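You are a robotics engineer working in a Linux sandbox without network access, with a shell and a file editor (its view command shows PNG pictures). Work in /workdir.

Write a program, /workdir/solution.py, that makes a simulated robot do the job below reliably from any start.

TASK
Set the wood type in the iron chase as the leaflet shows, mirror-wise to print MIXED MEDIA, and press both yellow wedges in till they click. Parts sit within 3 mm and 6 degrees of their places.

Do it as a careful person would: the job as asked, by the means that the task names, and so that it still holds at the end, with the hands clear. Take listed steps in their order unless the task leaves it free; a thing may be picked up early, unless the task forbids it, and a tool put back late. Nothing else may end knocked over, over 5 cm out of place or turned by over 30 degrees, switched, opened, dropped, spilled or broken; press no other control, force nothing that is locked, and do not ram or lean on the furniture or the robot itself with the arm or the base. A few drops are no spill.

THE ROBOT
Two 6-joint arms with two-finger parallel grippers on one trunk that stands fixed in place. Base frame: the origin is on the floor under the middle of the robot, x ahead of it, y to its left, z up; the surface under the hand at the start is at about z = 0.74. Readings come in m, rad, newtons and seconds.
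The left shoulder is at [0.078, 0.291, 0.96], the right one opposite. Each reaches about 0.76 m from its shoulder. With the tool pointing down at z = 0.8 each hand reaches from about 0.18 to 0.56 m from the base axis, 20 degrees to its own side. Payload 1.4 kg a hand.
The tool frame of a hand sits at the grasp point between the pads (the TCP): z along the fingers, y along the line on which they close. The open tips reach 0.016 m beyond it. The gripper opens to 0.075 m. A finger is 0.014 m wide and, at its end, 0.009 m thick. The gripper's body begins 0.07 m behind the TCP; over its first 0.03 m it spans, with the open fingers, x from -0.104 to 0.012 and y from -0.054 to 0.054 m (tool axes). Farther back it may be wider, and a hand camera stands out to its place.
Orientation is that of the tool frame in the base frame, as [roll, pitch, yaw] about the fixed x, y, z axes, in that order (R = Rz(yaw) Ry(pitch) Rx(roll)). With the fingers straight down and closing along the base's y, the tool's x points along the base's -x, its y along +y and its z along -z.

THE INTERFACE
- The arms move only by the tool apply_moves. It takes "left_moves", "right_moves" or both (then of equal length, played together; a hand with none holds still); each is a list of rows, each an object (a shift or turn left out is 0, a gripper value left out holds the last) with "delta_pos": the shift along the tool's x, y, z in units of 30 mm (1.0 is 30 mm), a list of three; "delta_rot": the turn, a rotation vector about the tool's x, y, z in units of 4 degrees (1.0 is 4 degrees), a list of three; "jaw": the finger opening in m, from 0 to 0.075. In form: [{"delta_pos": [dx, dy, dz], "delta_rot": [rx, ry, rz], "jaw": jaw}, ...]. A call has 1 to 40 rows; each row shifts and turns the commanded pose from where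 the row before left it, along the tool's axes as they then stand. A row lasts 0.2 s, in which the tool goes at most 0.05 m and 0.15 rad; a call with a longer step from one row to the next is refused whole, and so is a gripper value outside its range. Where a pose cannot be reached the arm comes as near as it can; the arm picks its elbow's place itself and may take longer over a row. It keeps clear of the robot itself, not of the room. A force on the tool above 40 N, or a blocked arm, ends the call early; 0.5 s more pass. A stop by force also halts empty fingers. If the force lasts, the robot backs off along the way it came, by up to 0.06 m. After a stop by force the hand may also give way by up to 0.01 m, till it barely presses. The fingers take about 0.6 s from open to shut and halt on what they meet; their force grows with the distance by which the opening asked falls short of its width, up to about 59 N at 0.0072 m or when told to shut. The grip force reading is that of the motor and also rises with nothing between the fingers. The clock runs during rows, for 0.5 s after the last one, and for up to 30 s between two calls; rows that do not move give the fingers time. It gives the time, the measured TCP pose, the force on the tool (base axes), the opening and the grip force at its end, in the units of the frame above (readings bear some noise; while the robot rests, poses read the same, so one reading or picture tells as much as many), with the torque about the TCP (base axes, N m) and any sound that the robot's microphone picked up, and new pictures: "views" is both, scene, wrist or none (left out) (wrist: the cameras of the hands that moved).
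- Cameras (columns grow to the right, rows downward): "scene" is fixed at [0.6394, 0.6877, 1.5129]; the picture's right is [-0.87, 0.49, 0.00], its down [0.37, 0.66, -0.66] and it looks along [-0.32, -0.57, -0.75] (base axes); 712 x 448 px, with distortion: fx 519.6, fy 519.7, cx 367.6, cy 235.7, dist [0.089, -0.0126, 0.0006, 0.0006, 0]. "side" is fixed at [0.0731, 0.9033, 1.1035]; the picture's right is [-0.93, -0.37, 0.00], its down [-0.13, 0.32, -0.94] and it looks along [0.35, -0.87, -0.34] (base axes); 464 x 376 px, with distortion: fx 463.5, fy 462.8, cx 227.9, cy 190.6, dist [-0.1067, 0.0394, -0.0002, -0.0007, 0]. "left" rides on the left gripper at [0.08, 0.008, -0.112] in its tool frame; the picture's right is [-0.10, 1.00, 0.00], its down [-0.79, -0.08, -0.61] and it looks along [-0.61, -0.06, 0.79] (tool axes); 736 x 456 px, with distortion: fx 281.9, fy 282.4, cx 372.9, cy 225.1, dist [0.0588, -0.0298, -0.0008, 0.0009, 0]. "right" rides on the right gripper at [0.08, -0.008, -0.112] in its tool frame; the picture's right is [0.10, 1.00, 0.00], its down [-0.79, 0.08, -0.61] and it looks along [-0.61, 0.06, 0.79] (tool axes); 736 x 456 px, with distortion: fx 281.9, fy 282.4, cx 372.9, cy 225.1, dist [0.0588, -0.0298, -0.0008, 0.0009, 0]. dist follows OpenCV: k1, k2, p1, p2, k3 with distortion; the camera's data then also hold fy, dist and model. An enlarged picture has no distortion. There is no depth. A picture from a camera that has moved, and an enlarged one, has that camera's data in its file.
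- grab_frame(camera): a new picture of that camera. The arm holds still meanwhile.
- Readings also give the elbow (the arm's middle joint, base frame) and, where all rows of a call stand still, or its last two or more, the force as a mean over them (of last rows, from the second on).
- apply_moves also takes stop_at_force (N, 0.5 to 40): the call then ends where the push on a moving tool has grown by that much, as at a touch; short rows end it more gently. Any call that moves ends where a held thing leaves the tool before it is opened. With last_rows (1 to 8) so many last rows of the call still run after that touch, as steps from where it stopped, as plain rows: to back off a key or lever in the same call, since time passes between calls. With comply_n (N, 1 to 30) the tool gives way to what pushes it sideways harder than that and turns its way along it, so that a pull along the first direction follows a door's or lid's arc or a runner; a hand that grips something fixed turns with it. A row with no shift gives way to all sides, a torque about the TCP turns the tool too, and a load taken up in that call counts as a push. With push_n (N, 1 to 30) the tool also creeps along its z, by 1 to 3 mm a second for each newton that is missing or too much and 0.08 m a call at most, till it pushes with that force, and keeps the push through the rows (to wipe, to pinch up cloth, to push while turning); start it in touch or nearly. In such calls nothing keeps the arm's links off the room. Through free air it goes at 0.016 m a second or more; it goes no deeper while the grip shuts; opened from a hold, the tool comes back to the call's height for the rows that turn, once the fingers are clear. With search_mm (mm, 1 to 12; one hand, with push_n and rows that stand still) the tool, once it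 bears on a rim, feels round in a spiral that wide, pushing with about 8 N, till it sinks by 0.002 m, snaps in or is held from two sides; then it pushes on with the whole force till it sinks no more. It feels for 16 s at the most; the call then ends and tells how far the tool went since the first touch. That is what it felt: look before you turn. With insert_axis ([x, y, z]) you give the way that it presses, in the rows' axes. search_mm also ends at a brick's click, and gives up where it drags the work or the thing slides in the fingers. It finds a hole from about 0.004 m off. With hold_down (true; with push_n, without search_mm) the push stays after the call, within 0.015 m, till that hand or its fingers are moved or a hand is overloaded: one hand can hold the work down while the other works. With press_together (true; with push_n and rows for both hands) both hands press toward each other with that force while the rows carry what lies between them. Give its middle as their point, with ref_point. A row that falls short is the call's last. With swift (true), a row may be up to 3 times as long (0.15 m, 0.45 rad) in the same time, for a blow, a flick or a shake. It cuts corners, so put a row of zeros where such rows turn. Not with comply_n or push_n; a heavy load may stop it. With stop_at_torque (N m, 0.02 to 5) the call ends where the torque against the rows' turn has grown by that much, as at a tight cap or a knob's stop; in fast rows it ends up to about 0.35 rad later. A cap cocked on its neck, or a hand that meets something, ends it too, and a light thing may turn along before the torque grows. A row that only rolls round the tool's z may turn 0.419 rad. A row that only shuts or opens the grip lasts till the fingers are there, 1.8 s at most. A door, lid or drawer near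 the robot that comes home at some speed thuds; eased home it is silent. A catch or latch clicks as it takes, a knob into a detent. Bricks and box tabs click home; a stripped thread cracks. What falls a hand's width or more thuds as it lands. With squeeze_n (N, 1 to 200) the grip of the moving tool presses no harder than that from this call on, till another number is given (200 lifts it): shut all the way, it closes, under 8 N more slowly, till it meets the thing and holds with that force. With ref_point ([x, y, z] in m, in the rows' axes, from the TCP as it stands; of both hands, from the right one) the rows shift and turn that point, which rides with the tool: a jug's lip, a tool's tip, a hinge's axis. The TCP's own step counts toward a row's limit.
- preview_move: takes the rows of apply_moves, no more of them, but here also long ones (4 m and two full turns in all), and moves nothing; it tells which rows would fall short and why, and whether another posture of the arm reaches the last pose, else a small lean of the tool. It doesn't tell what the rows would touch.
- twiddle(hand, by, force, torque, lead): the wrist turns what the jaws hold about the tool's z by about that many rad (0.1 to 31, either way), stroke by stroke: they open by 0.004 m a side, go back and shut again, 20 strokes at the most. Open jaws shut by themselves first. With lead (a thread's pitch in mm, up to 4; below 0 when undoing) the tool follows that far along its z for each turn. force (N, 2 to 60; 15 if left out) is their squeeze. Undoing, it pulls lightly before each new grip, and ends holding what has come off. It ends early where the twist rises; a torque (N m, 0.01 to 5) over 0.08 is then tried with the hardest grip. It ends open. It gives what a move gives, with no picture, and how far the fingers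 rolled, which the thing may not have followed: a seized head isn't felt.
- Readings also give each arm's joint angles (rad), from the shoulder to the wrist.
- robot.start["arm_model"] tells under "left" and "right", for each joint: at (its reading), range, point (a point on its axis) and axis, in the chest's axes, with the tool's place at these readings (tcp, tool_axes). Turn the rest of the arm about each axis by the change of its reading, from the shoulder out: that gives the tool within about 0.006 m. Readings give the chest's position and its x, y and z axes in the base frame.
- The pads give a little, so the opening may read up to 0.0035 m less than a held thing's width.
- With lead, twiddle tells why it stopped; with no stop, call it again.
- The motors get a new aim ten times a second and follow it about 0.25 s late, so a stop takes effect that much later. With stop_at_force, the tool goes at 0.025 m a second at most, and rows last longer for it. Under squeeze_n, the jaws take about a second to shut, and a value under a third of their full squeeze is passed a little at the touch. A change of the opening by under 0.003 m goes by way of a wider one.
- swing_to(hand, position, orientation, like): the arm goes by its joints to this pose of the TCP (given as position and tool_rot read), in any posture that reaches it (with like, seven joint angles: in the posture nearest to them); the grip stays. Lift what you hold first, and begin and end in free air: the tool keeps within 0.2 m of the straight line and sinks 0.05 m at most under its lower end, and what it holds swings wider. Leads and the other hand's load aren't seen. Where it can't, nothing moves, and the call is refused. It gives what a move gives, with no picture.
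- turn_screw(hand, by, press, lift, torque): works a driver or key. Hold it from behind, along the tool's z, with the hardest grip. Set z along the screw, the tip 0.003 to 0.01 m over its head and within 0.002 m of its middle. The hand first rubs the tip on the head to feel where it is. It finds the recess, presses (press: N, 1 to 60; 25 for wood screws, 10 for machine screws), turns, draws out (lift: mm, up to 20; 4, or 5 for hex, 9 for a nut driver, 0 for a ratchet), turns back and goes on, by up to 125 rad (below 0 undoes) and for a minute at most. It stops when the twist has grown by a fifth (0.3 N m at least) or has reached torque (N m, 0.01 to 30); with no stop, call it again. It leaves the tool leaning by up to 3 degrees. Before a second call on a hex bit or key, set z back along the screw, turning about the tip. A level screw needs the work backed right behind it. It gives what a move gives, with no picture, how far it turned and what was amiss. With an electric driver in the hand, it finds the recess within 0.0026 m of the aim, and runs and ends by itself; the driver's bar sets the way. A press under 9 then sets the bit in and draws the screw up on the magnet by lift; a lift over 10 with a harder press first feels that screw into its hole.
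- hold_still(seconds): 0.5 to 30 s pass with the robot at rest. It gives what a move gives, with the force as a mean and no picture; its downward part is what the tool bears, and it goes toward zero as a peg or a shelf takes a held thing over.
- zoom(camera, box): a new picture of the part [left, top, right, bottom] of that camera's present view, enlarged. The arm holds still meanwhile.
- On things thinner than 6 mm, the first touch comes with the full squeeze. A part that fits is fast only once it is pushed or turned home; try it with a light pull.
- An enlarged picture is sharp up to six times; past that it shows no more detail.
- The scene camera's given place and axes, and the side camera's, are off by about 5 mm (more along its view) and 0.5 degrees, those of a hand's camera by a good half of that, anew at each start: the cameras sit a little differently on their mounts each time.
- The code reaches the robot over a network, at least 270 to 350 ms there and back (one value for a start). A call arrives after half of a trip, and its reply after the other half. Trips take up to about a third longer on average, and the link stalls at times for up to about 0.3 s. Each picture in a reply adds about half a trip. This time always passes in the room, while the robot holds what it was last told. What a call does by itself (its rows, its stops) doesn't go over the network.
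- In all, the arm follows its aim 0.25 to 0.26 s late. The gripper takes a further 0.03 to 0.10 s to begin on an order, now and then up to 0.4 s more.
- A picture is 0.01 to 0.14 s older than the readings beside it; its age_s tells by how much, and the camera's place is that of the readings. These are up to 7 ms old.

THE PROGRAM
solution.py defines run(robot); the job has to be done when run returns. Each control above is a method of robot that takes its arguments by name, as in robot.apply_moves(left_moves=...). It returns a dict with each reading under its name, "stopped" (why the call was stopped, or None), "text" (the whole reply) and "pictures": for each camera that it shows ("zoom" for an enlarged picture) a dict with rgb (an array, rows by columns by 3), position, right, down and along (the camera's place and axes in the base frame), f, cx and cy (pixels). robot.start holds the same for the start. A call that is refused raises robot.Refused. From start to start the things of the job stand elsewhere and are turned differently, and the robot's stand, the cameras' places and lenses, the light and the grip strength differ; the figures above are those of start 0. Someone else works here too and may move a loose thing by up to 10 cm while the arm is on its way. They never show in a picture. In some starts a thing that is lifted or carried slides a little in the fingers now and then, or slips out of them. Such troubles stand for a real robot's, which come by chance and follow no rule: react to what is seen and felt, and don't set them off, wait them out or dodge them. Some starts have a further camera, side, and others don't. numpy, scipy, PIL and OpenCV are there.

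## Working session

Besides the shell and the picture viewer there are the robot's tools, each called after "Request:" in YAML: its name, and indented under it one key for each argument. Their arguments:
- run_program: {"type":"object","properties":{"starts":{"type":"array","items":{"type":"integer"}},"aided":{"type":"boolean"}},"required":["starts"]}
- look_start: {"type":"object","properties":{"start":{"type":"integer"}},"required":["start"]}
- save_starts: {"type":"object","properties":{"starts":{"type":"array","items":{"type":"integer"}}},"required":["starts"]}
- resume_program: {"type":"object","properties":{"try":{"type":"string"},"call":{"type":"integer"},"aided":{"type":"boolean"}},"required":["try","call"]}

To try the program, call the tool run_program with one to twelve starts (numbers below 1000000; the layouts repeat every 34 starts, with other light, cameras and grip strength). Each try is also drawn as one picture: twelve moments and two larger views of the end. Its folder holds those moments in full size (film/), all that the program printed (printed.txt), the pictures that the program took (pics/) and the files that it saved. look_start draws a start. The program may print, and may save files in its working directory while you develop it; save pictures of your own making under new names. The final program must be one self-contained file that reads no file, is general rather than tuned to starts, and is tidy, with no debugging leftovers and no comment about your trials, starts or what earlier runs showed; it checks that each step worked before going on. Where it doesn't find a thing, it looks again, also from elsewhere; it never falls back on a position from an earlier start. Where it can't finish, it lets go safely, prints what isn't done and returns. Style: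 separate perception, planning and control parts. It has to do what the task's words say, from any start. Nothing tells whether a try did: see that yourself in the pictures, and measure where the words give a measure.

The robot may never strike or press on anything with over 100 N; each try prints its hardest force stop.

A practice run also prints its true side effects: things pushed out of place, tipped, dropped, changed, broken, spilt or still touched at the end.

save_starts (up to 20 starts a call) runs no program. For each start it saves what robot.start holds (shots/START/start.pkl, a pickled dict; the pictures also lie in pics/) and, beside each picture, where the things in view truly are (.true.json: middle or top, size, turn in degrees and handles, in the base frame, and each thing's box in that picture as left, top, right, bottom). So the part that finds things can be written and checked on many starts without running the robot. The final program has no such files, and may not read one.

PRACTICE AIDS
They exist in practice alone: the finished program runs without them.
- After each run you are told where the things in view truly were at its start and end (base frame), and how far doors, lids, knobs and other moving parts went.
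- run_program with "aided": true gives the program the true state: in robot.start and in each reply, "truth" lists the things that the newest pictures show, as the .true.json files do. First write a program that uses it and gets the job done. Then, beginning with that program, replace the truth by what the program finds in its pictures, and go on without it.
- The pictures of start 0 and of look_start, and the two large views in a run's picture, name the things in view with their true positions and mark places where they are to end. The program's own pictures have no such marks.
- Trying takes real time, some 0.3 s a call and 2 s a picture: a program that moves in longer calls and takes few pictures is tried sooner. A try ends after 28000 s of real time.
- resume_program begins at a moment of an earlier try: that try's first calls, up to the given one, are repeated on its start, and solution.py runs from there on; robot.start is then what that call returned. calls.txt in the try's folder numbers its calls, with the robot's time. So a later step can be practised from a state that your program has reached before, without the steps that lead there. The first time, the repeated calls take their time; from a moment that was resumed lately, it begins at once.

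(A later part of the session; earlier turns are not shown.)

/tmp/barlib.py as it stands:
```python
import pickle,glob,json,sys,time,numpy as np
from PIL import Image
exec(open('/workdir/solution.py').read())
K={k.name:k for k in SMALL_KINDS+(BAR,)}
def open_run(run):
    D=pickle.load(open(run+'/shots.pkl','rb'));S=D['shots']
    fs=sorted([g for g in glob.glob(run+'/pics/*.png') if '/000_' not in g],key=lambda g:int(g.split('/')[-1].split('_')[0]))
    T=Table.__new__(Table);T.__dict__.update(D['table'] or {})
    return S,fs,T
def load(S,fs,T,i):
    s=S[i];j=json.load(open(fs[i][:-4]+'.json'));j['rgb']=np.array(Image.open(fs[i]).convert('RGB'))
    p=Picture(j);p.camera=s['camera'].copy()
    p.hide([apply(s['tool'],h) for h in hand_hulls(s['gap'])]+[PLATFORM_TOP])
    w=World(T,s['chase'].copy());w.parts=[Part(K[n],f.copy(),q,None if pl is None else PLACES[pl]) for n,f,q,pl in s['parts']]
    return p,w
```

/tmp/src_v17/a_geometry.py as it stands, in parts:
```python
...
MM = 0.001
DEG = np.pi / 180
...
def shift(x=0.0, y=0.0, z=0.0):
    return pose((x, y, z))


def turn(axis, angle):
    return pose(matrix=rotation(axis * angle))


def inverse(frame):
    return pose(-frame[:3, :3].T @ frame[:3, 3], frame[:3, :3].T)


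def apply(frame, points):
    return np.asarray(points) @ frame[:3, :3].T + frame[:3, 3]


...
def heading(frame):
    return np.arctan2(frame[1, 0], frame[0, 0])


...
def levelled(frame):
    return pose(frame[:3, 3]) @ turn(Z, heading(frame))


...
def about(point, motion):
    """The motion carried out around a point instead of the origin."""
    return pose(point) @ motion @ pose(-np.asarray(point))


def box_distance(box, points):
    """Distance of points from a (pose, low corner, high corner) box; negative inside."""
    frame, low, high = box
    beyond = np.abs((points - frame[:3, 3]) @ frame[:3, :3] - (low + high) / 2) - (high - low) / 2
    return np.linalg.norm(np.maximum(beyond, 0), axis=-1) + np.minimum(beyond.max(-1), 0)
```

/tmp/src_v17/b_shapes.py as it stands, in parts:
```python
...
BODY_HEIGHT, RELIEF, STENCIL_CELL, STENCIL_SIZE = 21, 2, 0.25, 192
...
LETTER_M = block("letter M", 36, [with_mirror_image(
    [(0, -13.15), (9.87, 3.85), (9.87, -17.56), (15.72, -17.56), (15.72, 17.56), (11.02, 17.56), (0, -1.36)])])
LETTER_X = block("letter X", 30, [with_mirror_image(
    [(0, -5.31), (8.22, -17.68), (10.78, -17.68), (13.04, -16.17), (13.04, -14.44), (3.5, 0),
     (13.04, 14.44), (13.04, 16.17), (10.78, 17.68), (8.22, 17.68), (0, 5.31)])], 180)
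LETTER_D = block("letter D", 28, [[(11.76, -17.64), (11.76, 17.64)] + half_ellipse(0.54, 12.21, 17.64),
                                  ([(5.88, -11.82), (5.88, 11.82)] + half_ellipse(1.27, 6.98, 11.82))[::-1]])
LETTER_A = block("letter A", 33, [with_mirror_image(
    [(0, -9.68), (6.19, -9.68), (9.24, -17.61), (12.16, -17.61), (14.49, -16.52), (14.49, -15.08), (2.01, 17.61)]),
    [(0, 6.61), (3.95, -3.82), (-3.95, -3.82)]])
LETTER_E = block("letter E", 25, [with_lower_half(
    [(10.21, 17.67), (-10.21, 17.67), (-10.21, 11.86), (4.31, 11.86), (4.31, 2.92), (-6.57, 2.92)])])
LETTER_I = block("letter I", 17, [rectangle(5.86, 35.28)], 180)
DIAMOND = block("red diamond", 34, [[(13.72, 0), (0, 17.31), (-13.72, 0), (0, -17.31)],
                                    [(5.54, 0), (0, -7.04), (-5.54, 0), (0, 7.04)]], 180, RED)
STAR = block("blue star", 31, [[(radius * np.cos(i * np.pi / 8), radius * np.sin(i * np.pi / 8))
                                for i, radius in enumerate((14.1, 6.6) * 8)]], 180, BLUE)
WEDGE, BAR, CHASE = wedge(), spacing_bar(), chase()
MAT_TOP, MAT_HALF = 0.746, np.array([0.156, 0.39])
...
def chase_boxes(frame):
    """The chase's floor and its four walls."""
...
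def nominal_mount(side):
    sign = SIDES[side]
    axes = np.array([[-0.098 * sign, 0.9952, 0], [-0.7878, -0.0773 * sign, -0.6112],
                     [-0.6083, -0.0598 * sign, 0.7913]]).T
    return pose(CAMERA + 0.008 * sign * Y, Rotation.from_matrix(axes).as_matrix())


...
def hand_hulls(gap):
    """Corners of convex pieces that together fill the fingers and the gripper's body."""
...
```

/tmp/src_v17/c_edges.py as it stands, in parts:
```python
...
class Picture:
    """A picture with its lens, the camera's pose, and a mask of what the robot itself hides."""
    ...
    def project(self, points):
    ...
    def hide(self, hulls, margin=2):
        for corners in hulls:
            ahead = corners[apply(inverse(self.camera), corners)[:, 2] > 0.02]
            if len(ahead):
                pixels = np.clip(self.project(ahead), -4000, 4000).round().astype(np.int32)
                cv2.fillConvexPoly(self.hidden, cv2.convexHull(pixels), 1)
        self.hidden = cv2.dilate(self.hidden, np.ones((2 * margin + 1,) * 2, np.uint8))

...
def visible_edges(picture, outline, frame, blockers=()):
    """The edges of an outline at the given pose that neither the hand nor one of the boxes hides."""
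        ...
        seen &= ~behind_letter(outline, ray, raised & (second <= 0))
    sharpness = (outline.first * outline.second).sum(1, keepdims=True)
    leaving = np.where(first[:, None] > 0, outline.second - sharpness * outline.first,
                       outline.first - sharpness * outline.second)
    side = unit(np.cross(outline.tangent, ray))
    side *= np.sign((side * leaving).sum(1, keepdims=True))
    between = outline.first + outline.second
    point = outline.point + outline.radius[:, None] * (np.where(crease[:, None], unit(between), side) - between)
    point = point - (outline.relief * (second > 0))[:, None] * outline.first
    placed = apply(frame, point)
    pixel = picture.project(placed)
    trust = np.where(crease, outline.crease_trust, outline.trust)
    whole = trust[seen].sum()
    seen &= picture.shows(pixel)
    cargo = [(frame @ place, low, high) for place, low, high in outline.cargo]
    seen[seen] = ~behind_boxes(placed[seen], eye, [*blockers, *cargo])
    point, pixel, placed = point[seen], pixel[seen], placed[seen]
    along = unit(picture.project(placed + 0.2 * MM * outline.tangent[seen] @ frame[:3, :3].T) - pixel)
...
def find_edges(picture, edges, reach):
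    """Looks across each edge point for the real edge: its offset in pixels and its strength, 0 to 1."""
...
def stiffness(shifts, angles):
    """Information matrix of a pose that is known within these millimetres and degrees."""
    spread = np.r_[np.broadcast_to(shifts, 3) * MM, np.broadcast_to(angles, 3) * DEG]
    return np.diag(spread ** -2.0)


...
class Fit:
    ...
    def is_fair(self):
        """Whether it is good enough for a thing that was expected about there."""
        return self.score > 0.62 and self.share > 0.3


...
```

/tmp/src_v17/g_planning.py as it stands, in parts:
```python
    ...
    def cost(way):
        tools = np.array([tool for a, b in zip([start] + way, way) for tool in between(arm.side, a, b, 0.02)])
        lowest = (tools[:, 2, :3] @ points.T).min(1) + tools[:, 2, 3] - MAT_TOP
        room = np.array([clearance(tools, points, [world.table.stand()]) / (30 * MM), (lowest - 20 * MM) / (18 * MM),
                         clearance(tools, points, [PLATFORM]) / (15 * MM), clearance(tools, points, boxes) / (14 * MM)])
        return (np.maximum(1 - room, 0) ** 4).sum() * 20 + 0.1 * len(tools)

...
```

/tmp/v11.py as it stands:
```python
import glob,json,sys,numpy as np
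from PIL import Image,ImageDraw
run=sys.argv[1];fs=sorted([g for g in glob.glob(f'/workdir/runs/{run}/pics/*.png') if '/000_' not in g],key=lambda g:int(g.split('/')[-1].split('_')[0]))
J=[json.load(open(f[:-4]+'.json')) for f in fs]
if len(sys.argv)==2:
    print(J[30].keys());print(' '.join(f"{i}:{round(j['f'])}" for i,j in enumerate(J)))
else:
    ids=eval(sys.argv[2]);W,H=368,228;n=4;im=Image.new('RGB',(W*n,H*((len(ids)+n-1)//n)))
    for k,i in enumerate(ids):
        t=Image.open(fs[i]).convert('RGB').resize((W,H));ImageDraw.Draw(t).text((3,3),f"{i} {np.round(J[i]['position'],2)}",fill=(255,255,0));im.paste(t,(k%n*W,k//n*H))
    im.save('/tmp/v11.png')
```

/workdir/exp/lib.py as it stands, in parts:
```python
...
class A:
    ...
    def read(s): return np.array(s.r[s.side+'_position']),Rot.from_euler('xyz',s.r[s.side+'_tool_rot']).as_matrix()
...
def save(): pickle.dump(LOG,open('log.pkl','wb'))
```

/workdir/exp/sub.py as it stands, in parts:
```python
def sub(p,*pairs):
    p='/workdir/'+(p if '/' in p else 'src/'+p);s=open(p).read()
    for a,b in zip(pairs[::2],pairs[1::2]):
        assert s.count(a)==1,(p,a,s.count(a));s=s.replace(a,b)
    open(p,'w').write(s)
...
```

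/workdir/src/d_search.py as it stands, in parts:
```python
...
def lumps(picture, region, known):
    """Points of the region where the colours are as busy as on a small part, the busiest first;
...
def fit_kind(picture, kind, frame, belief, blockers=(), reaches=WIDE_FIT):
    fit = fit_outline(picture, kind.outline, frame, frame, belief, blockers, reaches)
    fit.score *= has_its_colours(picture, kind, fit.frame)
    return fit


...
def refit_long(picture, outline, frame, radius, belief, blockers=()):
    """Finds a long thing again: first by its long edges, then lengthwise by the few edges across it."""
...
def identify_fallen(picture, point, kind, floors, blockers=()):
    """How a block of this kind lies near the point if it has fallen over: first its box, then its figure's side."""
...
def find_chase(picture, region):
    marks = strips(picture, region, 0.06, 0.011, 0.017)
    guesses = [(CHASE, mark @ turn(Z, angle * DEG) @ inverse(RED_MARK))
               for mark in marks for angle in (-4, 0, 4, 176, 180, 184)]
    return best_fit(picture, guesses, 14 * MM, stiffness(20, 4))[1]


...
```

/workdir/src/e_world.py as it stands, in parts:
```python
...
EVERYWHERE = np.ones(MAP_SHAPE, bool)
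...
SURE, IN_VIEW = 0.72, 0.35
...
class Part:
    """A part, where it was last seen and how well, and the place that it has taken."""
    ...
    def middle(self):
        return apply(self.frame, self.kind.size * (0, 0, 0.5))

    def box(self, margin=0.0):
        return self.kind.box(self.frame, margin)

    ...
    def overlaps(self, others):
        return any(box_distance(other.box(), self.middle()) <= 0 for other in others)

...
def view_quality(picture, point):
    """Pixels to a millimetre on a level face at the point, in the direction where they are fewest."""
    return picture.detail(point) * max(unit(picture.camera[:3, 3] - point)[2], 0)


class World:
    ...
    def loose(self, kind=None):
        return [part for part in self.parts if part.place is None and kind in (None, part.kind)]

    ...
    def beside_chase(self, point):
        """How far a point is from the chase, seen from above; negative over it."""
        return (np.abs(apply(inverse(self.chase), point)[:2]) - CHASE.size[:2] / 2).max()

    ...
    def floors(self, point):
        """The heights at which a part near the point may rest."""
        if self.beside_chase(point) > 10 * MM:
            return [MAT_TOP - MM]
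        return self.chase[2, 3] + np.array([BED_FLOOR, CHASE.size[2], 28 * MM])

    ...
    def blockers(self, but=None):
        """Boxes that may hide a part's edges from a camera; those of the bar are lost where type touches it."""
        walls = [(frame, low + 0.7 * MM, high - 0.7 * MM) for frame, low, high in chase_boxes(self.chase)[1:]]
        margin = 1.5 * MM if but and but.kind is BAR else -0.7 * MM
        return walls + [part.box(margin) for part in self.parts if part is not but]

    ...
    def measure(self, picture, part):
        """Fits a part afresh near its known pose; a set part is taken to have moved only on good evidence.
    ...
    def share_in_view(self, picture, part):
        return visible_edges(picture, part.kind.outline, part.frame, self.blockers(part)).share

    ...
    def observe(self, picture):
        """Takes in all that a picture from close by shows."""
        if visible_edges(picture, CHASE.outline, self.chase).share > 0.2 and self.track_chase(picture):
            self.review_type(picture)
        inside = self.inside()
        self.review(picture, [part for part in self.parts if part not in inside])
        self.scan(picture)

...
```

View /tmp/v11b.png

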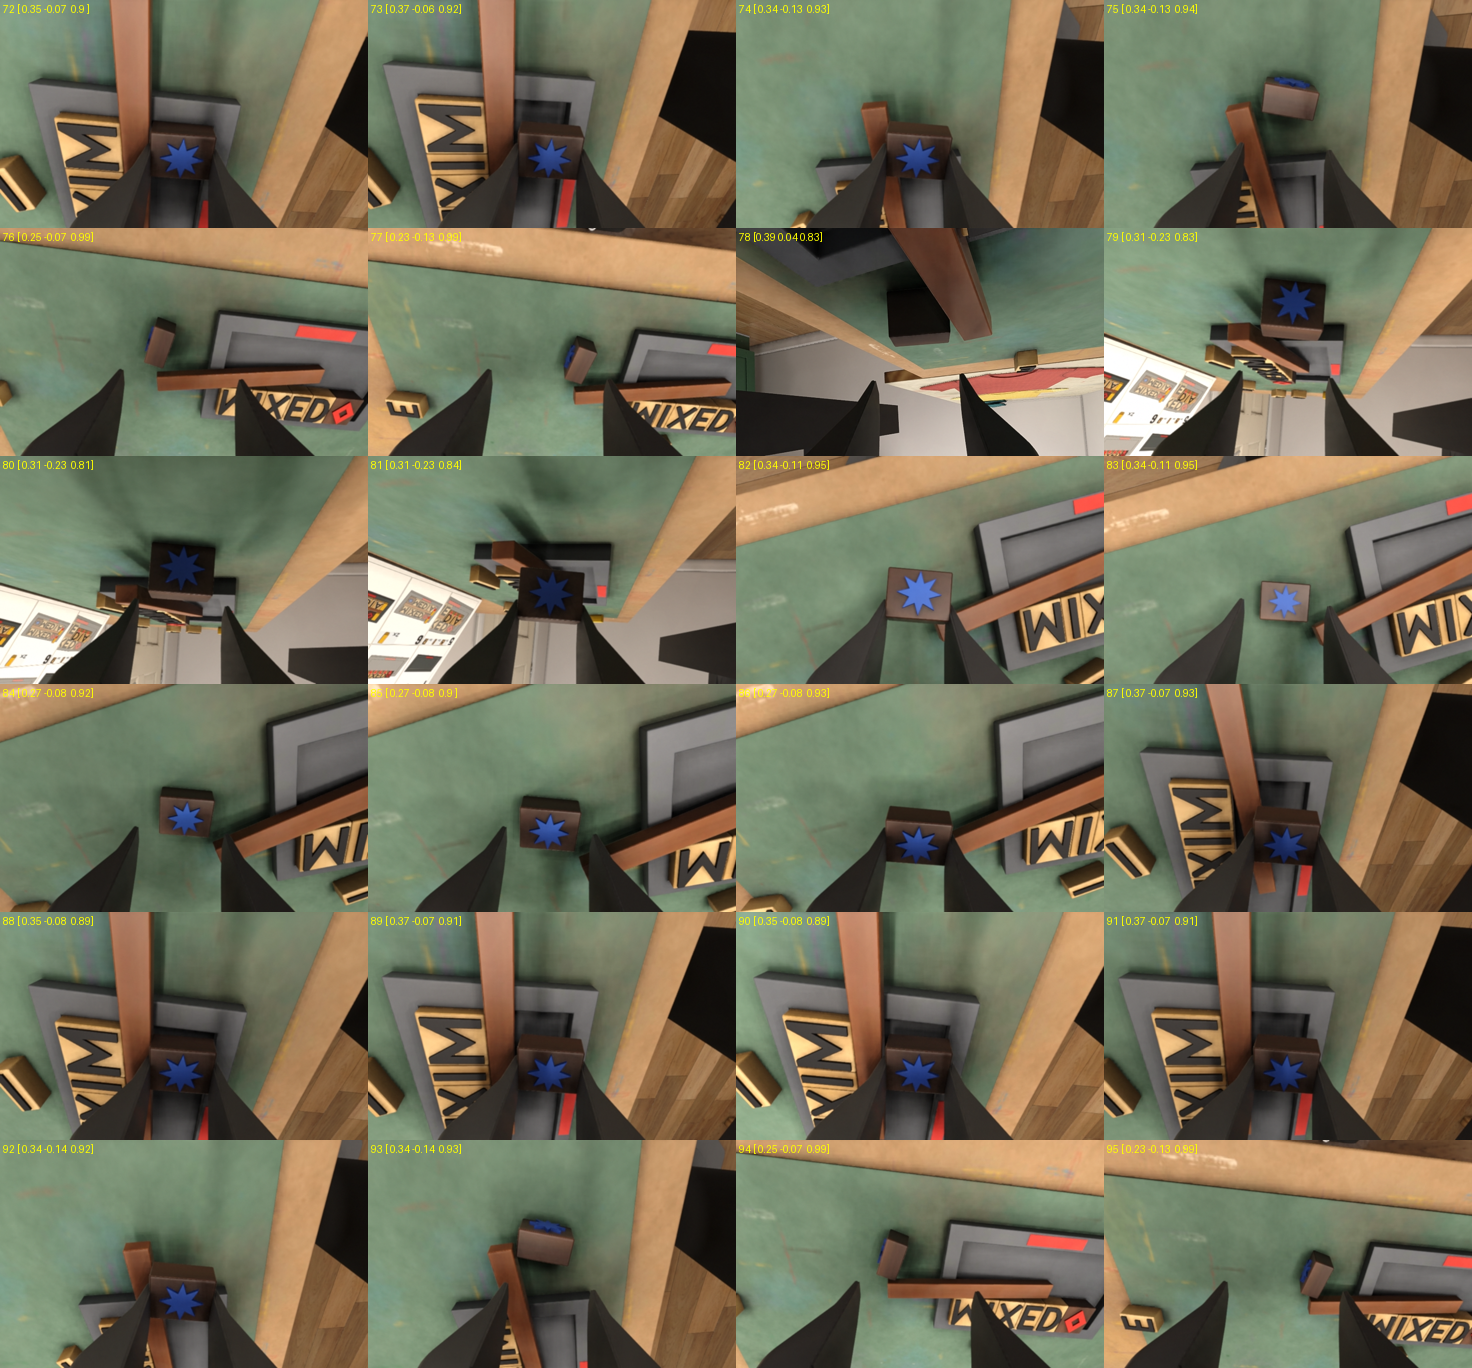

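```bash
cd /workdir; python3 /tmp/v11.py 073_start4240 | tail -1 | tr ' ' '\n' | tail -2; python3 /tmp/v11.py 073_start4240 "list(range(94,112))+[121,122,123,124,125,126]"
```

```text
128:460
129:460
```

View /tmp/v11.png

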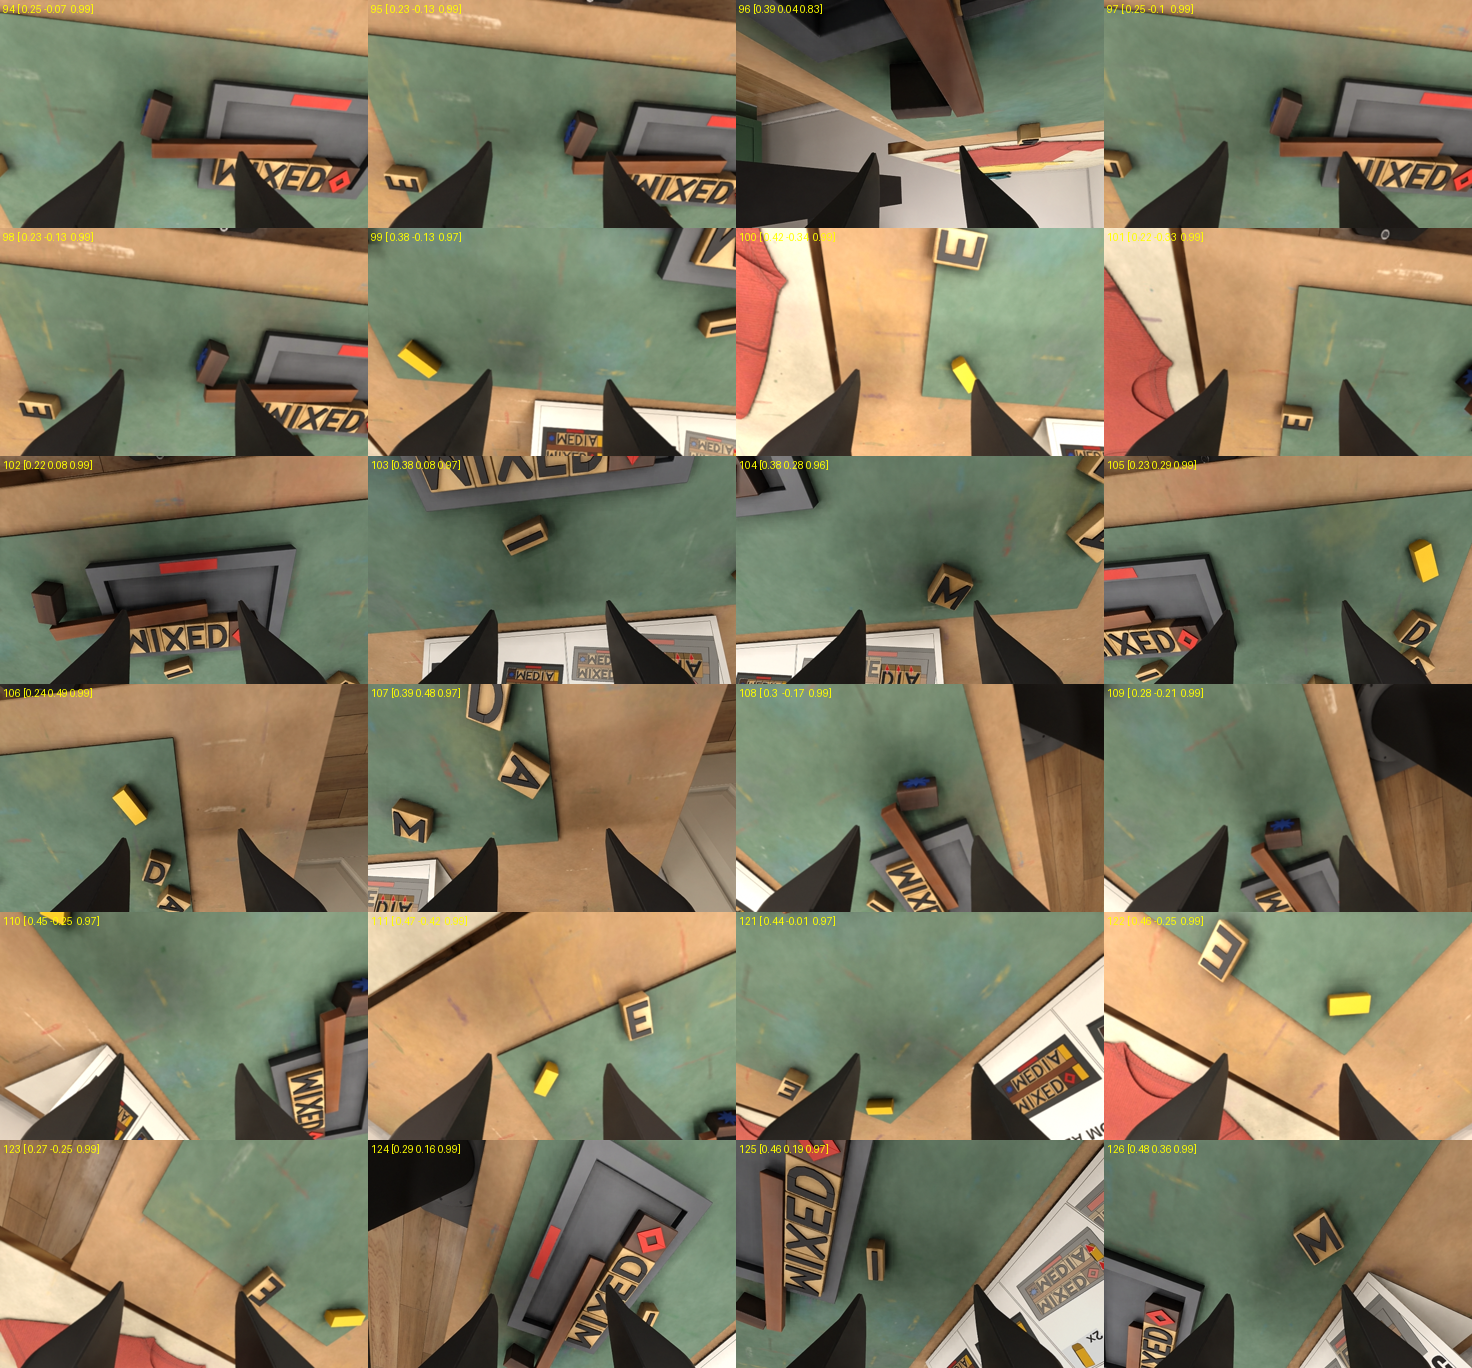

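```bash
cd /workdir; export OMP_NUM_THREADS=1 OPENBLAS_NUM_THREADS=1
cat > /tmp/star.py <<'EOF'
exec(open('/tmp/barlib.py').read())
run='/workdir/runs/073_start4240'
fs=sorted([g for g in glob.glob(run+'/pics/*.png') if '/000_' not in g],key=lambda g:int(g.split('/')[-1].split('_')[0]))
def raw(i,side='right',gap=.075):
    j=json.load(open(fs[i][:-4]+'.json'));j['rgb']=np.array(Image.open(fs[i]).convert('RGB'));p=Picture(j)
    tool=p.camera@inverse(nominal_mount(side));p.hide([apply(tool,h) for h in hand_hulls(gap)],margin=5);return p
f=find_chase(raw(102,'left'),EVERYWHERE);C0=levelled(f.frame);C0[:3,3]=(0.375,0.076,MAT_TOP)
def fixed(i,side='right',gap=.075):
    p=raw(i,side,gap);f=find_chase(p,EVERYWHERE)
    g=refit_long(p,CHASE.outline,C0,.03,stiffness(20,4))
    f=max(f,g,key=lambda f:f.score)
    p.camera=C0@inverse(f.frame)@p.camera;return p,f
if __name__=='__main__':
  print(np.round(C0[:3,3],3),heading(C0)/DEG)
  star=np.array([0.345,-0.09,0.761])
  for i in (94,95,97,98,102,108,109,119,120):
    p,f=fixed(i,'left' if i==102 else 'right')
    L=lumps(p,EVERYWHERE,[]);near=[q for q in L if np.linalg.norm(q[:2]-star[:2])<.06]
    print(i,'chase %.2f %.2f'%(f.score,f.share),'q %.2f'%view_quality(p,star),'lumps',[np.round((q-star)[:2]*1e3) for q in near])
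    for q in near+[star]:
        g=identify_fallen(p,q,STAR,[MAT_TOP-MM]);print('    score %.2f share %.2f'%(g.score,g.share),np.round((apply(g.frame,STAR.size*(0,0,.5))-star)*1e3),np.round(g.frame[:3,2],2))
EOF
python3 /tmp/star.py
```

```text
[0.375 0.076 0.746] -92.03537882101136
94 chase 0.74 0.75 q 1.73 lumps []
    score 0.68 share 1.00 [-4.  2. -2.] [0.32 0.95 0.01]
95 chase 0.72 0.42 q 1.57 lumps [array([38., 40.]), array([-12.,  -5.])]
    score 0.00 share 0.64 [38. 52.  1.] [-0.01  1.    0.01]
    score 0.78 share 1.00 [-4.  2. -1.] [0.3  0.95 0.  ]
    score 0.78 share 1.00 [-4.  2. -1.] [0.3  0.95 0.  ]
97 chase 0.72 0.64 q 1.74 lumps []
    score 0.66 share 1.00 [-4.  3. -1.] [-0.29 -0.95 -0.08]
98 chase 0.73 0.43 q 1.56 lumps [array([38., 40.]), array([-12.,  -5.])]
    score 0.00 share 0.62 [40. 52.  1.] [-0.02  1.    0.02]
    score 0.76 share 1.00 [-4.  2. -0.] [0.3  0.95 0.  ]
    score 0.76 share 1.00 [-4.  2. -0.] [0.3  0.95 0.  ]
102 chase 0.81 0.82 q 1.24 lumps [array([28.,  0.])]
    score 0.42 share 1.00 [ 3. -2. -1.] [-0.29 -0.96 -0.01]
    score 0.90 share 1.00 [-4.  1. -0.] [-0.31 -0.95 -0.01]
108 chase 0.61 0.34 q 1.78 lumps [array([-7., -7.])]
    score 0.63 share 1.00 [-4.  3. -2.] [-0.29 -0.96 -0.  ]
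    score 0.63 share 1.00 [-3.  3. -2.] [-0.29 -0.96 -0.  ]
109 chase 0.61 0.31 q 1.48 lumps [array([-7., -7.]), array([30., 15.])]
    score 0.66 share 1.00 [-4.  3. -2.] [-0.3  -0.95 -0.01]
    score 0.00 share 1.00 [10. 26. -0.] [ 1.    0.03 -0.  ]
    score 0.66 share 1.00 [-4.  3. -2.] [-0.3  -0.96 -0.01]
119 chase 0.52 0.31 q 0.63 lumps []
    score 0.00 share 0.00 [-20.  13.  -1.] [1. 0. 0.]
120 chase 0.56 0.12 q 1.82 lumps [array([25., 15.])]
    score 0.62 share 1.00 [ 0. -1.  3.] [-0.29 -0.95  0.05]
    score 0.62 share 1.00 [ 0. -1.  3.] [ 0.29  0.95 -0.05]
```

```bash
cd /workdir; export OMP_NUM_THREADS=1 OPENBLAS_NUM_THREADS=1
cat > /tmp/star2.py <<'EOF'
exec(open('/tmp/star.py').read().split("if __name__")[0])
star=np.array([0.345,-0.09,0.761]);tiles=[]
for i in (94,98,108,109):
    p,f=fixed(i)
    g=identify_fallen(p,star,STAR,[MAT_TOP-MM]);fr=g.frame
    if fr[1,2]>0: fr=fr@about(STAR.size*(0,0,.5),turn(X,np.pi))
    g=fit_kind(p,STAR,fr,stiffness(4,4))
    e=visible_edges(p,STAR.outline,g.frame);off,st=find_edges(p,e,1.2);ag=np.minimum(st/.6,1)*np.exp(-.5*(off/.8)**2)
    fig=STAR.outline.relief[e.index]>0
    print(i,'%.2f'%g.score,'figure n %d ag %.2f | body n %d trust %.0f ag %.2f'%(fig.sum(),ag[fig].mean() if fig.any() else 0,(~fig).sum(),e.trust[~fig].sum(),np.average(ag[~fig],weights=e.trust[~fig])))
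    c=p.project(star).astype(int);S=6;H=60
    im=np.array(Image.open(fs[i]).convert('RGB'))[c[1]-H:c[1]+H,c[0]-H:c[0]+H]
    im=(255*(im/255.)**.6).astype(np.uint8);im=cv2.resize(im,None,fx=S,fy=S,interpolation=cv2.INTER_CUBIC)
    for q,a in zip(e.pixel,ag): cv2.circle(im,tuple(((q-c+H+.5)*S).astype(int)),2,(int(255*(1-a)),int(255*a),0),-1)
    tiles.append(im)
Image.fromarray(np.vstack([np.hstack(tiles[:2]),np.hstack(tiles[2:])])).save('/tmp/star.png')
EOF
python3 /tmp/star2.py
```

```text
94 0.68 figure n 0 ag 0.00 | body n 91 trust 42 ag 0.68
98 0.58 figure n 80 ag 0.48 | body n 123 trust 47 ag 0.76
108 0.64 figure n 80 ag 0.64 | body n 100 trust 44 ag 0.63
109 0.66 figure n 80 ag 0.64 | body n 100 trust 44 ag 0.69
```

View /tmp/star.png

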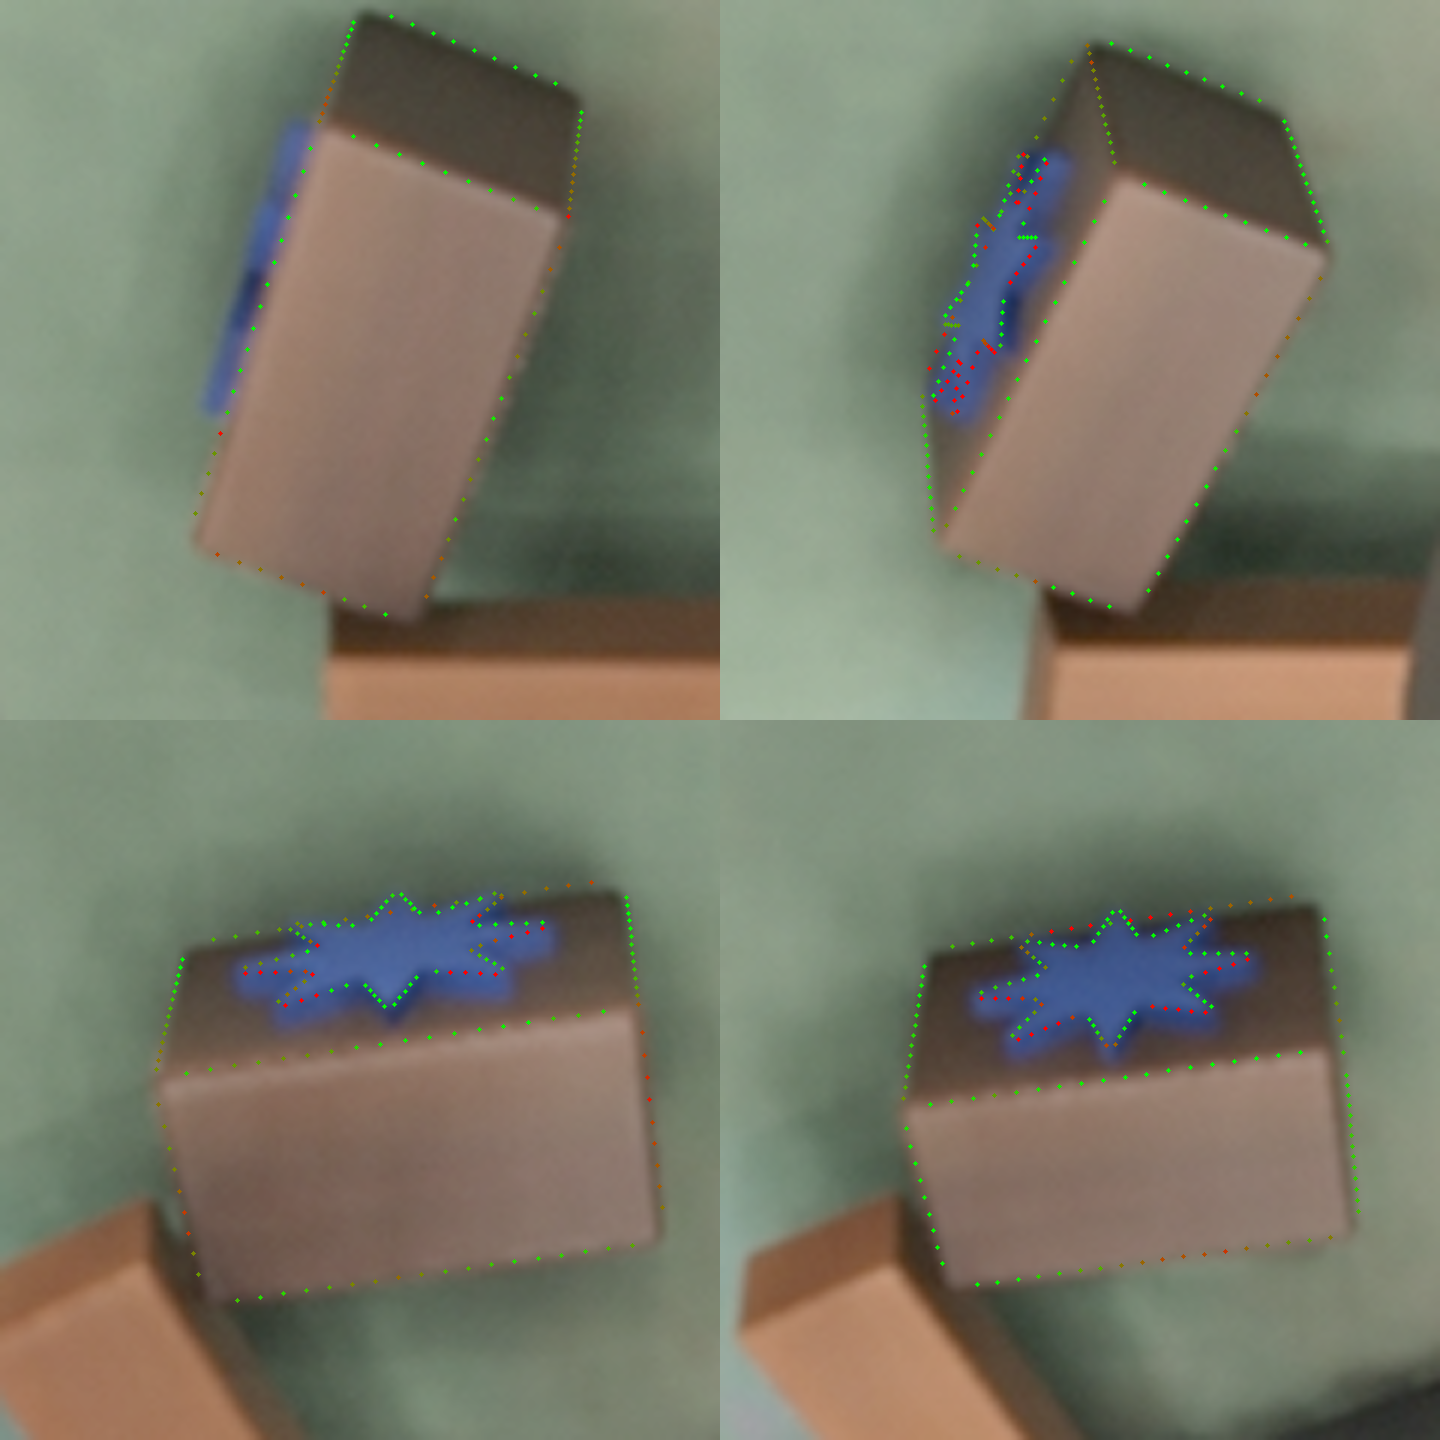

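```bash
cd /workdir; export OMP_NUM_THREADS=1 OPENBLAS_NUM_THREADS=1
python3 - <<'EOF'
exec(open('/workdir/exp/sub.py').read())
sub('src/c_edges.py','''    point = point - (outline.relief * (second > 0))[:, None] * outline.first
''','''    lit = raised & (outline.second @ frame[2, :3] > 0.35)
    point = point - (np.where(lit, RELIEF * MM, outline.relief) * (second > 0))[:, None] * outline.first
''')
EOF
python3 build.py; python3 /tmp/star2.py; python3 /tmp/star.py
```

```text
2488 lines
94 0.68 figure n 0 ag 0.00 | body n 91 trust 42 ag 0.68
98 0.66 figure n 80 ag 0.61 | body n 123 trust 47 ag 0.75
108 0.66 figure n 80 ag 0.70 | body n 100 trust 44 ag 0.57
109 0.74 figure n 80 ag 0.77 | body n 100 trust 44 ag 0.68
[0.375 0.076 0.746] -92.03537882101136
94 chase 0.74 0.75 q 1.73 lumps []
    score 0.68 share 1.00 [-4.  2. -2.] [0.32 0.95 0.01]
95 chase 0.72 0.42 q 1.57 lumps [array([38., 40.]), array([-12.,  -5.])]
    score 0.00 share 0.64 [38. 52.  1.] [-0.01  1.    0.01]
    score 0.78 share 1.00 [-4.  2. -1.] [0.3  0.95 0.  ]
    score 0.78 share 1.00 [-4.  2. -1.] [0.3  0.95 0.  ]
97 chase 0.72 0.64 q 1.74 lumps []
    score 0.66 share 1.00 [-4.  3. -1.] [-0.29 -0.95 -0.08]
98 chase 0.73 0.43 q 1.56 lumps [array([38., 40.]), array([-12.,  -5.])]
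    score 0.00 share 0.62 [40. 52.  1.] [-0.02  1.    0.02]
    score 0.66 share 1.00 [-4.  2. -0.] [-0.31 -0.95  0.01]
    score 0.66 share 1.00 [-4.  2. -0.] [-0.31 -0.95  0.01]
102 chase 0.81 0.82 q 1.24 lumps [array([28.,  0.])]
    score 0.42 share 1.00 [ 3. -2. -1.] [-0.29 -0.96 -0.01]
    score 0.90 share 1.00 [-4.  1. -0.] [-0.31 -0.95 -0.01]
108 chase 0.61 0.34 q 1.78 lumps [array([-7., -7.])]
    score 0.66 share 1.00 [-4.  3. -2.] [-0.29 -0.96  0.  ]
    score 0.66 share 1.00 [-3.  3. -2.] [-0.29 -0.96  0.  ]
109 chase 0.61 0.31 q 1.48 lumps [array([-7., -7.]), array([30., 15.])]
    score 0.74 share 1.00 [-4.  3. -2.] [-0.3  -0.95 -0.  ]
    score 0.00 share 1.00 [10. 26. -0.] [ 1.    0.03 -0.  ]
    score 0.74 share 1.00 [-4.  3. -2.] [-0.3  -0.95 -0.  ]
119 chase 0.52 0.31 q 0.63 lumps []
    score 0.00 share 0.00 [-20.  13.  -1.] [1. 0. 0.]
120 chase 0.56 0.12 q 1.82 lumps [array([25., 15.])]
    score 0.62 share 1.00 [ 0. -1.  3.] [-0.29 -0.95  0.05]
    score 0.62 share 1.00 [ 0. -1.  3.] [ 0.29  0.95 -0.05]
```

View /tmp/star.png

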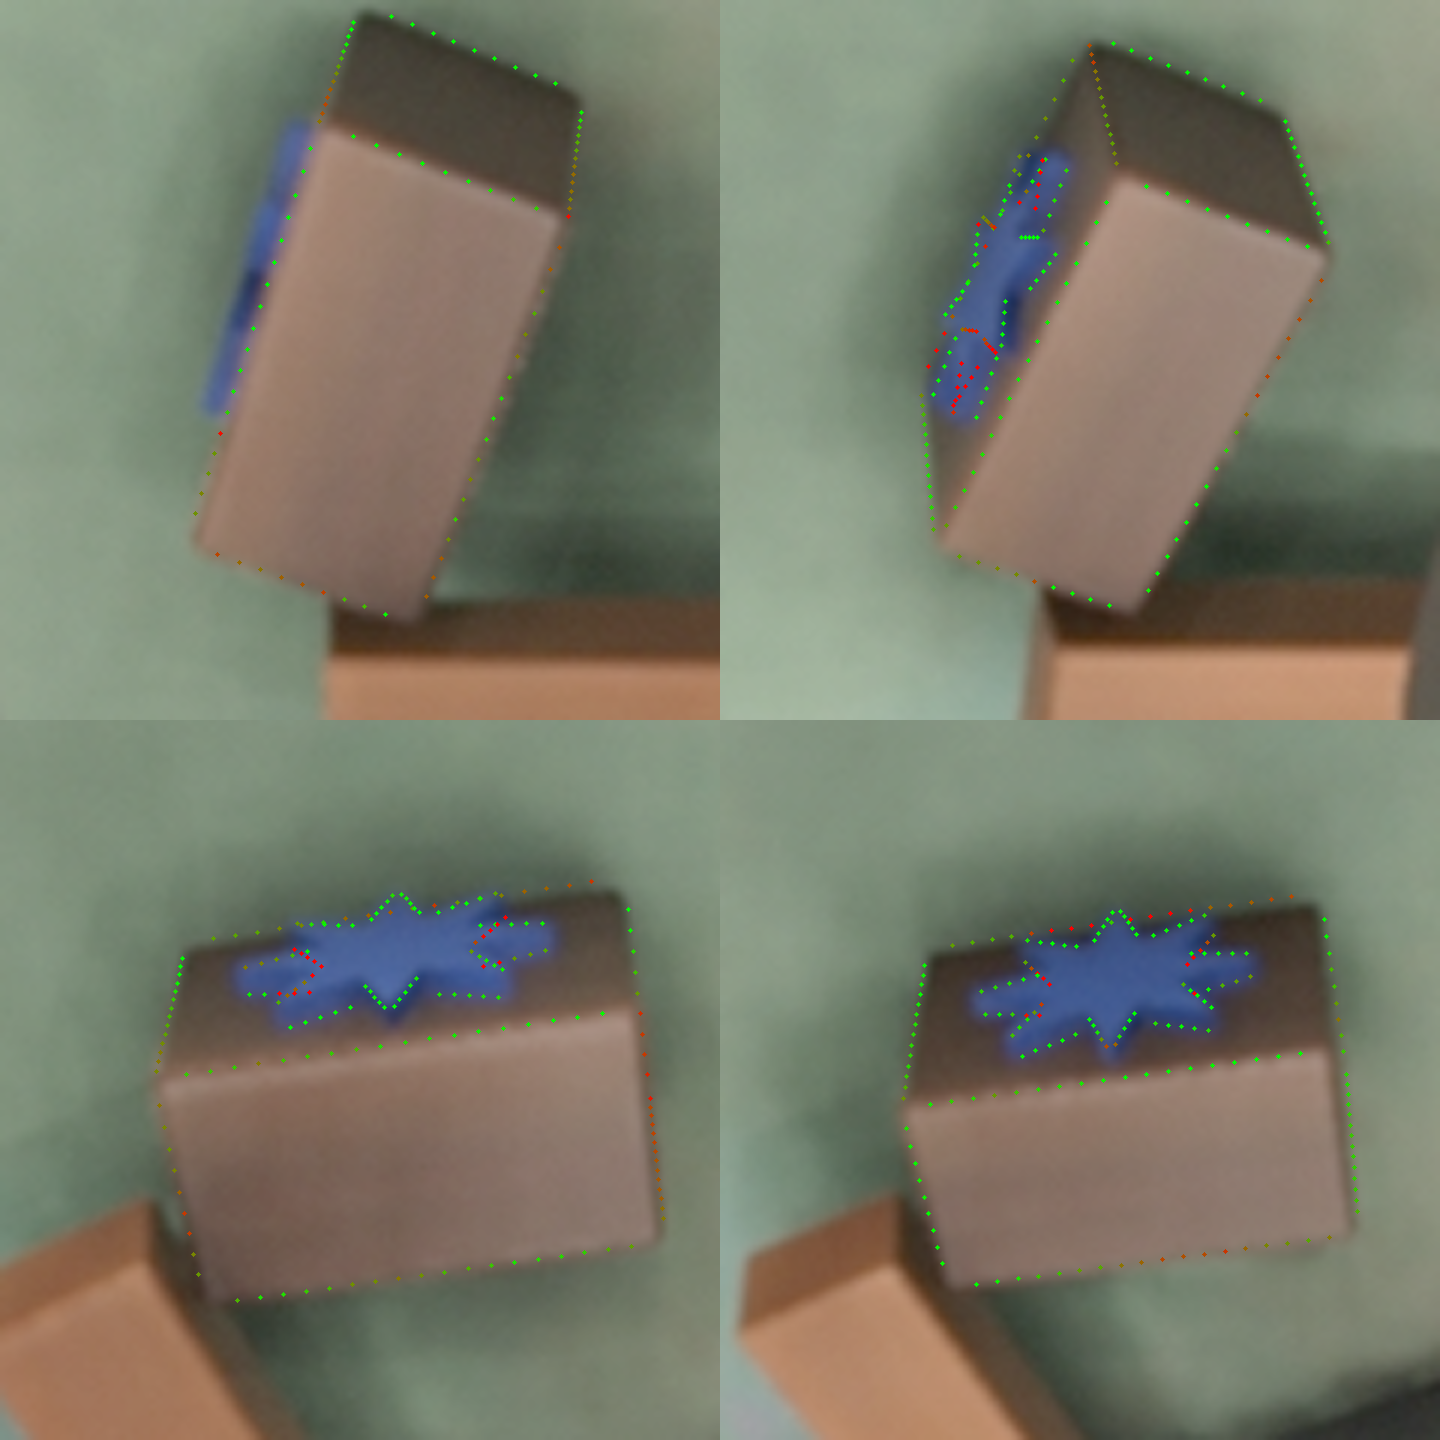

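```bash
cd /workdir; export OMP_NUM_THREADS=1 OPENBLAS_NUM_THREADS=1
cat > /tmp/ph.py <<'EOF'
exec(open('/tmp/barlib.py').read())
import random
random.seed(3)
runs=sorted({r[0] for r in pickle.load(open('/tmp/barshots.pkl','rb'))});t0=time.time();res=[];n=0
C={}
while time.time()-t0<110:
    run=random.choice(runs)
    if run not in C: C[run]=open_run(run)
    S,fs,T=C[run];ids=[i for i,s in enumerate(S) if s['parts'] and s['gap']>0.07 and s['camera'][2,3]>0.94]
    if not ids: continue
    i=random.choice(ids);p,w=load(S,fs,T,i);n+=1
    w.observe(p)
    kind=random.choice([STAR,DIAMOND,LETTER_M,LETTER_E,LETTER_I,LETTER_D,LETTER_A,LETTER_X])
    for pt in lumps(p,T.region,[q.box(3*MM) for q in w.loose()]):
        if view_quality(p,pt)>1 and all(box_distance(q.box(),pt-10*MM*Z)>4*MM for q in w.loose()):
            f=identify_fallen(p,pt,kind,w.floors(pt),w.blockers());part=Part(kind,f.frame)
            if f.share>.55 and not part.overlaps(w.parts) and not any(box_distance(b,part.middle())<=0 for b in chase_boxes(w.chase)):
                res.append((round(f.score,2),kind.name,run[-12:],i,round(w.beside_chase(part.middle())*1e3)))
print(n,'pictures',len(res),'candidates');print(*sorted(res,reverse=True)[:14],sep='\n')
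EOF
python3 /tmp/ph.py
cat > /tmp/bar4.py <<'EOF'
exec(open('/tmp/barlib.py').read())
import random
R=pickle.load(open('/tmp/barshots.pkl','rb'));random.seed(5)
R=[r for r in R if not r[2] and not r[3]];random.shuffle(R)
C={};t0=time.time();E=[];moved=[];real=lengthwise_slip;cost=[]
for run,i,_,_ in R:
    if time.time()-t0>110: break
    if run not in C: C[run]=open_run(run)
    p,w=load(*C[run],i);bar=w.loose(BAR)[0]
    if w.share_in_view(p,bar)<IN_VIEW or view_quality(p,bar.middle())<.7: continue
    lengthwise_slip=lambda *a:0.0;f0=w.measure(p,bar);lengthwise_slip=real
    if not f0.is_fair(): continue
    t=time.process_time();s=real(p,f0.frame,w.blockers(bar));cost.append(time.process_time()-t)
    moved.append(s)
    if s: print('slip on a good start',run[-12:],i,s)
    d=random.choice([-1,1])*random.uniform(28,100)
    b2=Part(BAR,f0.frame@shift(d*MM),bar.quality);w.parts=[b2 if q is bar else q for q in w.parts]
    if w.share_in_view(p,b2)>=IN_VIEW:
        f=w.measure(p,b2);E.append((d,(inverse(f0.frame)@f.frame)[0,3]/MM,f.is_fair()))
E=np.array(E);fair=E[:,2]>0;noticed=np.abs(E[:,0]-E[:,1])>18
print(len(moved),'good starts, slipped',np.count_nonzero(moved),'cpu %.3f'%np.mean(cost))
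print('shifted',len(E),'right',(fair&(np.abs(E[:,1])<10)).sum(),'rejected',(~fair).sum(),'wrong but seen to move',(fair&(np.abs(E[:,1])>=10)&noticed).sum(),'wrong and unnoticed',(fair&(np.abs(E[:,1])>=10)&~noticed).sum())
EOF
python3 /tmp/bar4.py
```

```text
43 pictures 51 candidates
(np.float64(0.65), 'letter I', '/070_start47', 14, -27)
(np.float64(0.6), 'letter I', '/032_start50', 14, -19)
(np.float64(0.58), 'letter M', '/070_start11', 62, 158)
(np.float64(0.53), 'letter D', '/070_start56', 14, 43)
(np.float64(0.47), 'letter I', '/032_start50', 14, -11)
(np.float64(0.47), 'blue star', '/026_start52', 14, 59)
(np.float64(0.44), 'letter M', '/070_start11', 62, 46)
(np.float64(0.38), 'blue star', '/036_start57', 19, 275)
(np.float64(0.37), 'red diamond', '/032_start49', 15, -7)
(np.float64(0.37), 'red diamond', '/026_start43', 19, 135)
(np.float64(0.36), 'red diamond', '/070_start13', 113, -28)
(np.float64(0.36), 'letter I', '/027_start41', 90, -10)
(np.float64(0.29), 'red diamond', '/032_start49', 15, -13)
(np.float64(0.27), 'letter I', '/032_start50', 14, -9)
247 good starts, slipped 0 cpu 0.046
shifted 206 right 172 rejected 5 wrong but seen to move 15 wrong and unnoticed 14
```

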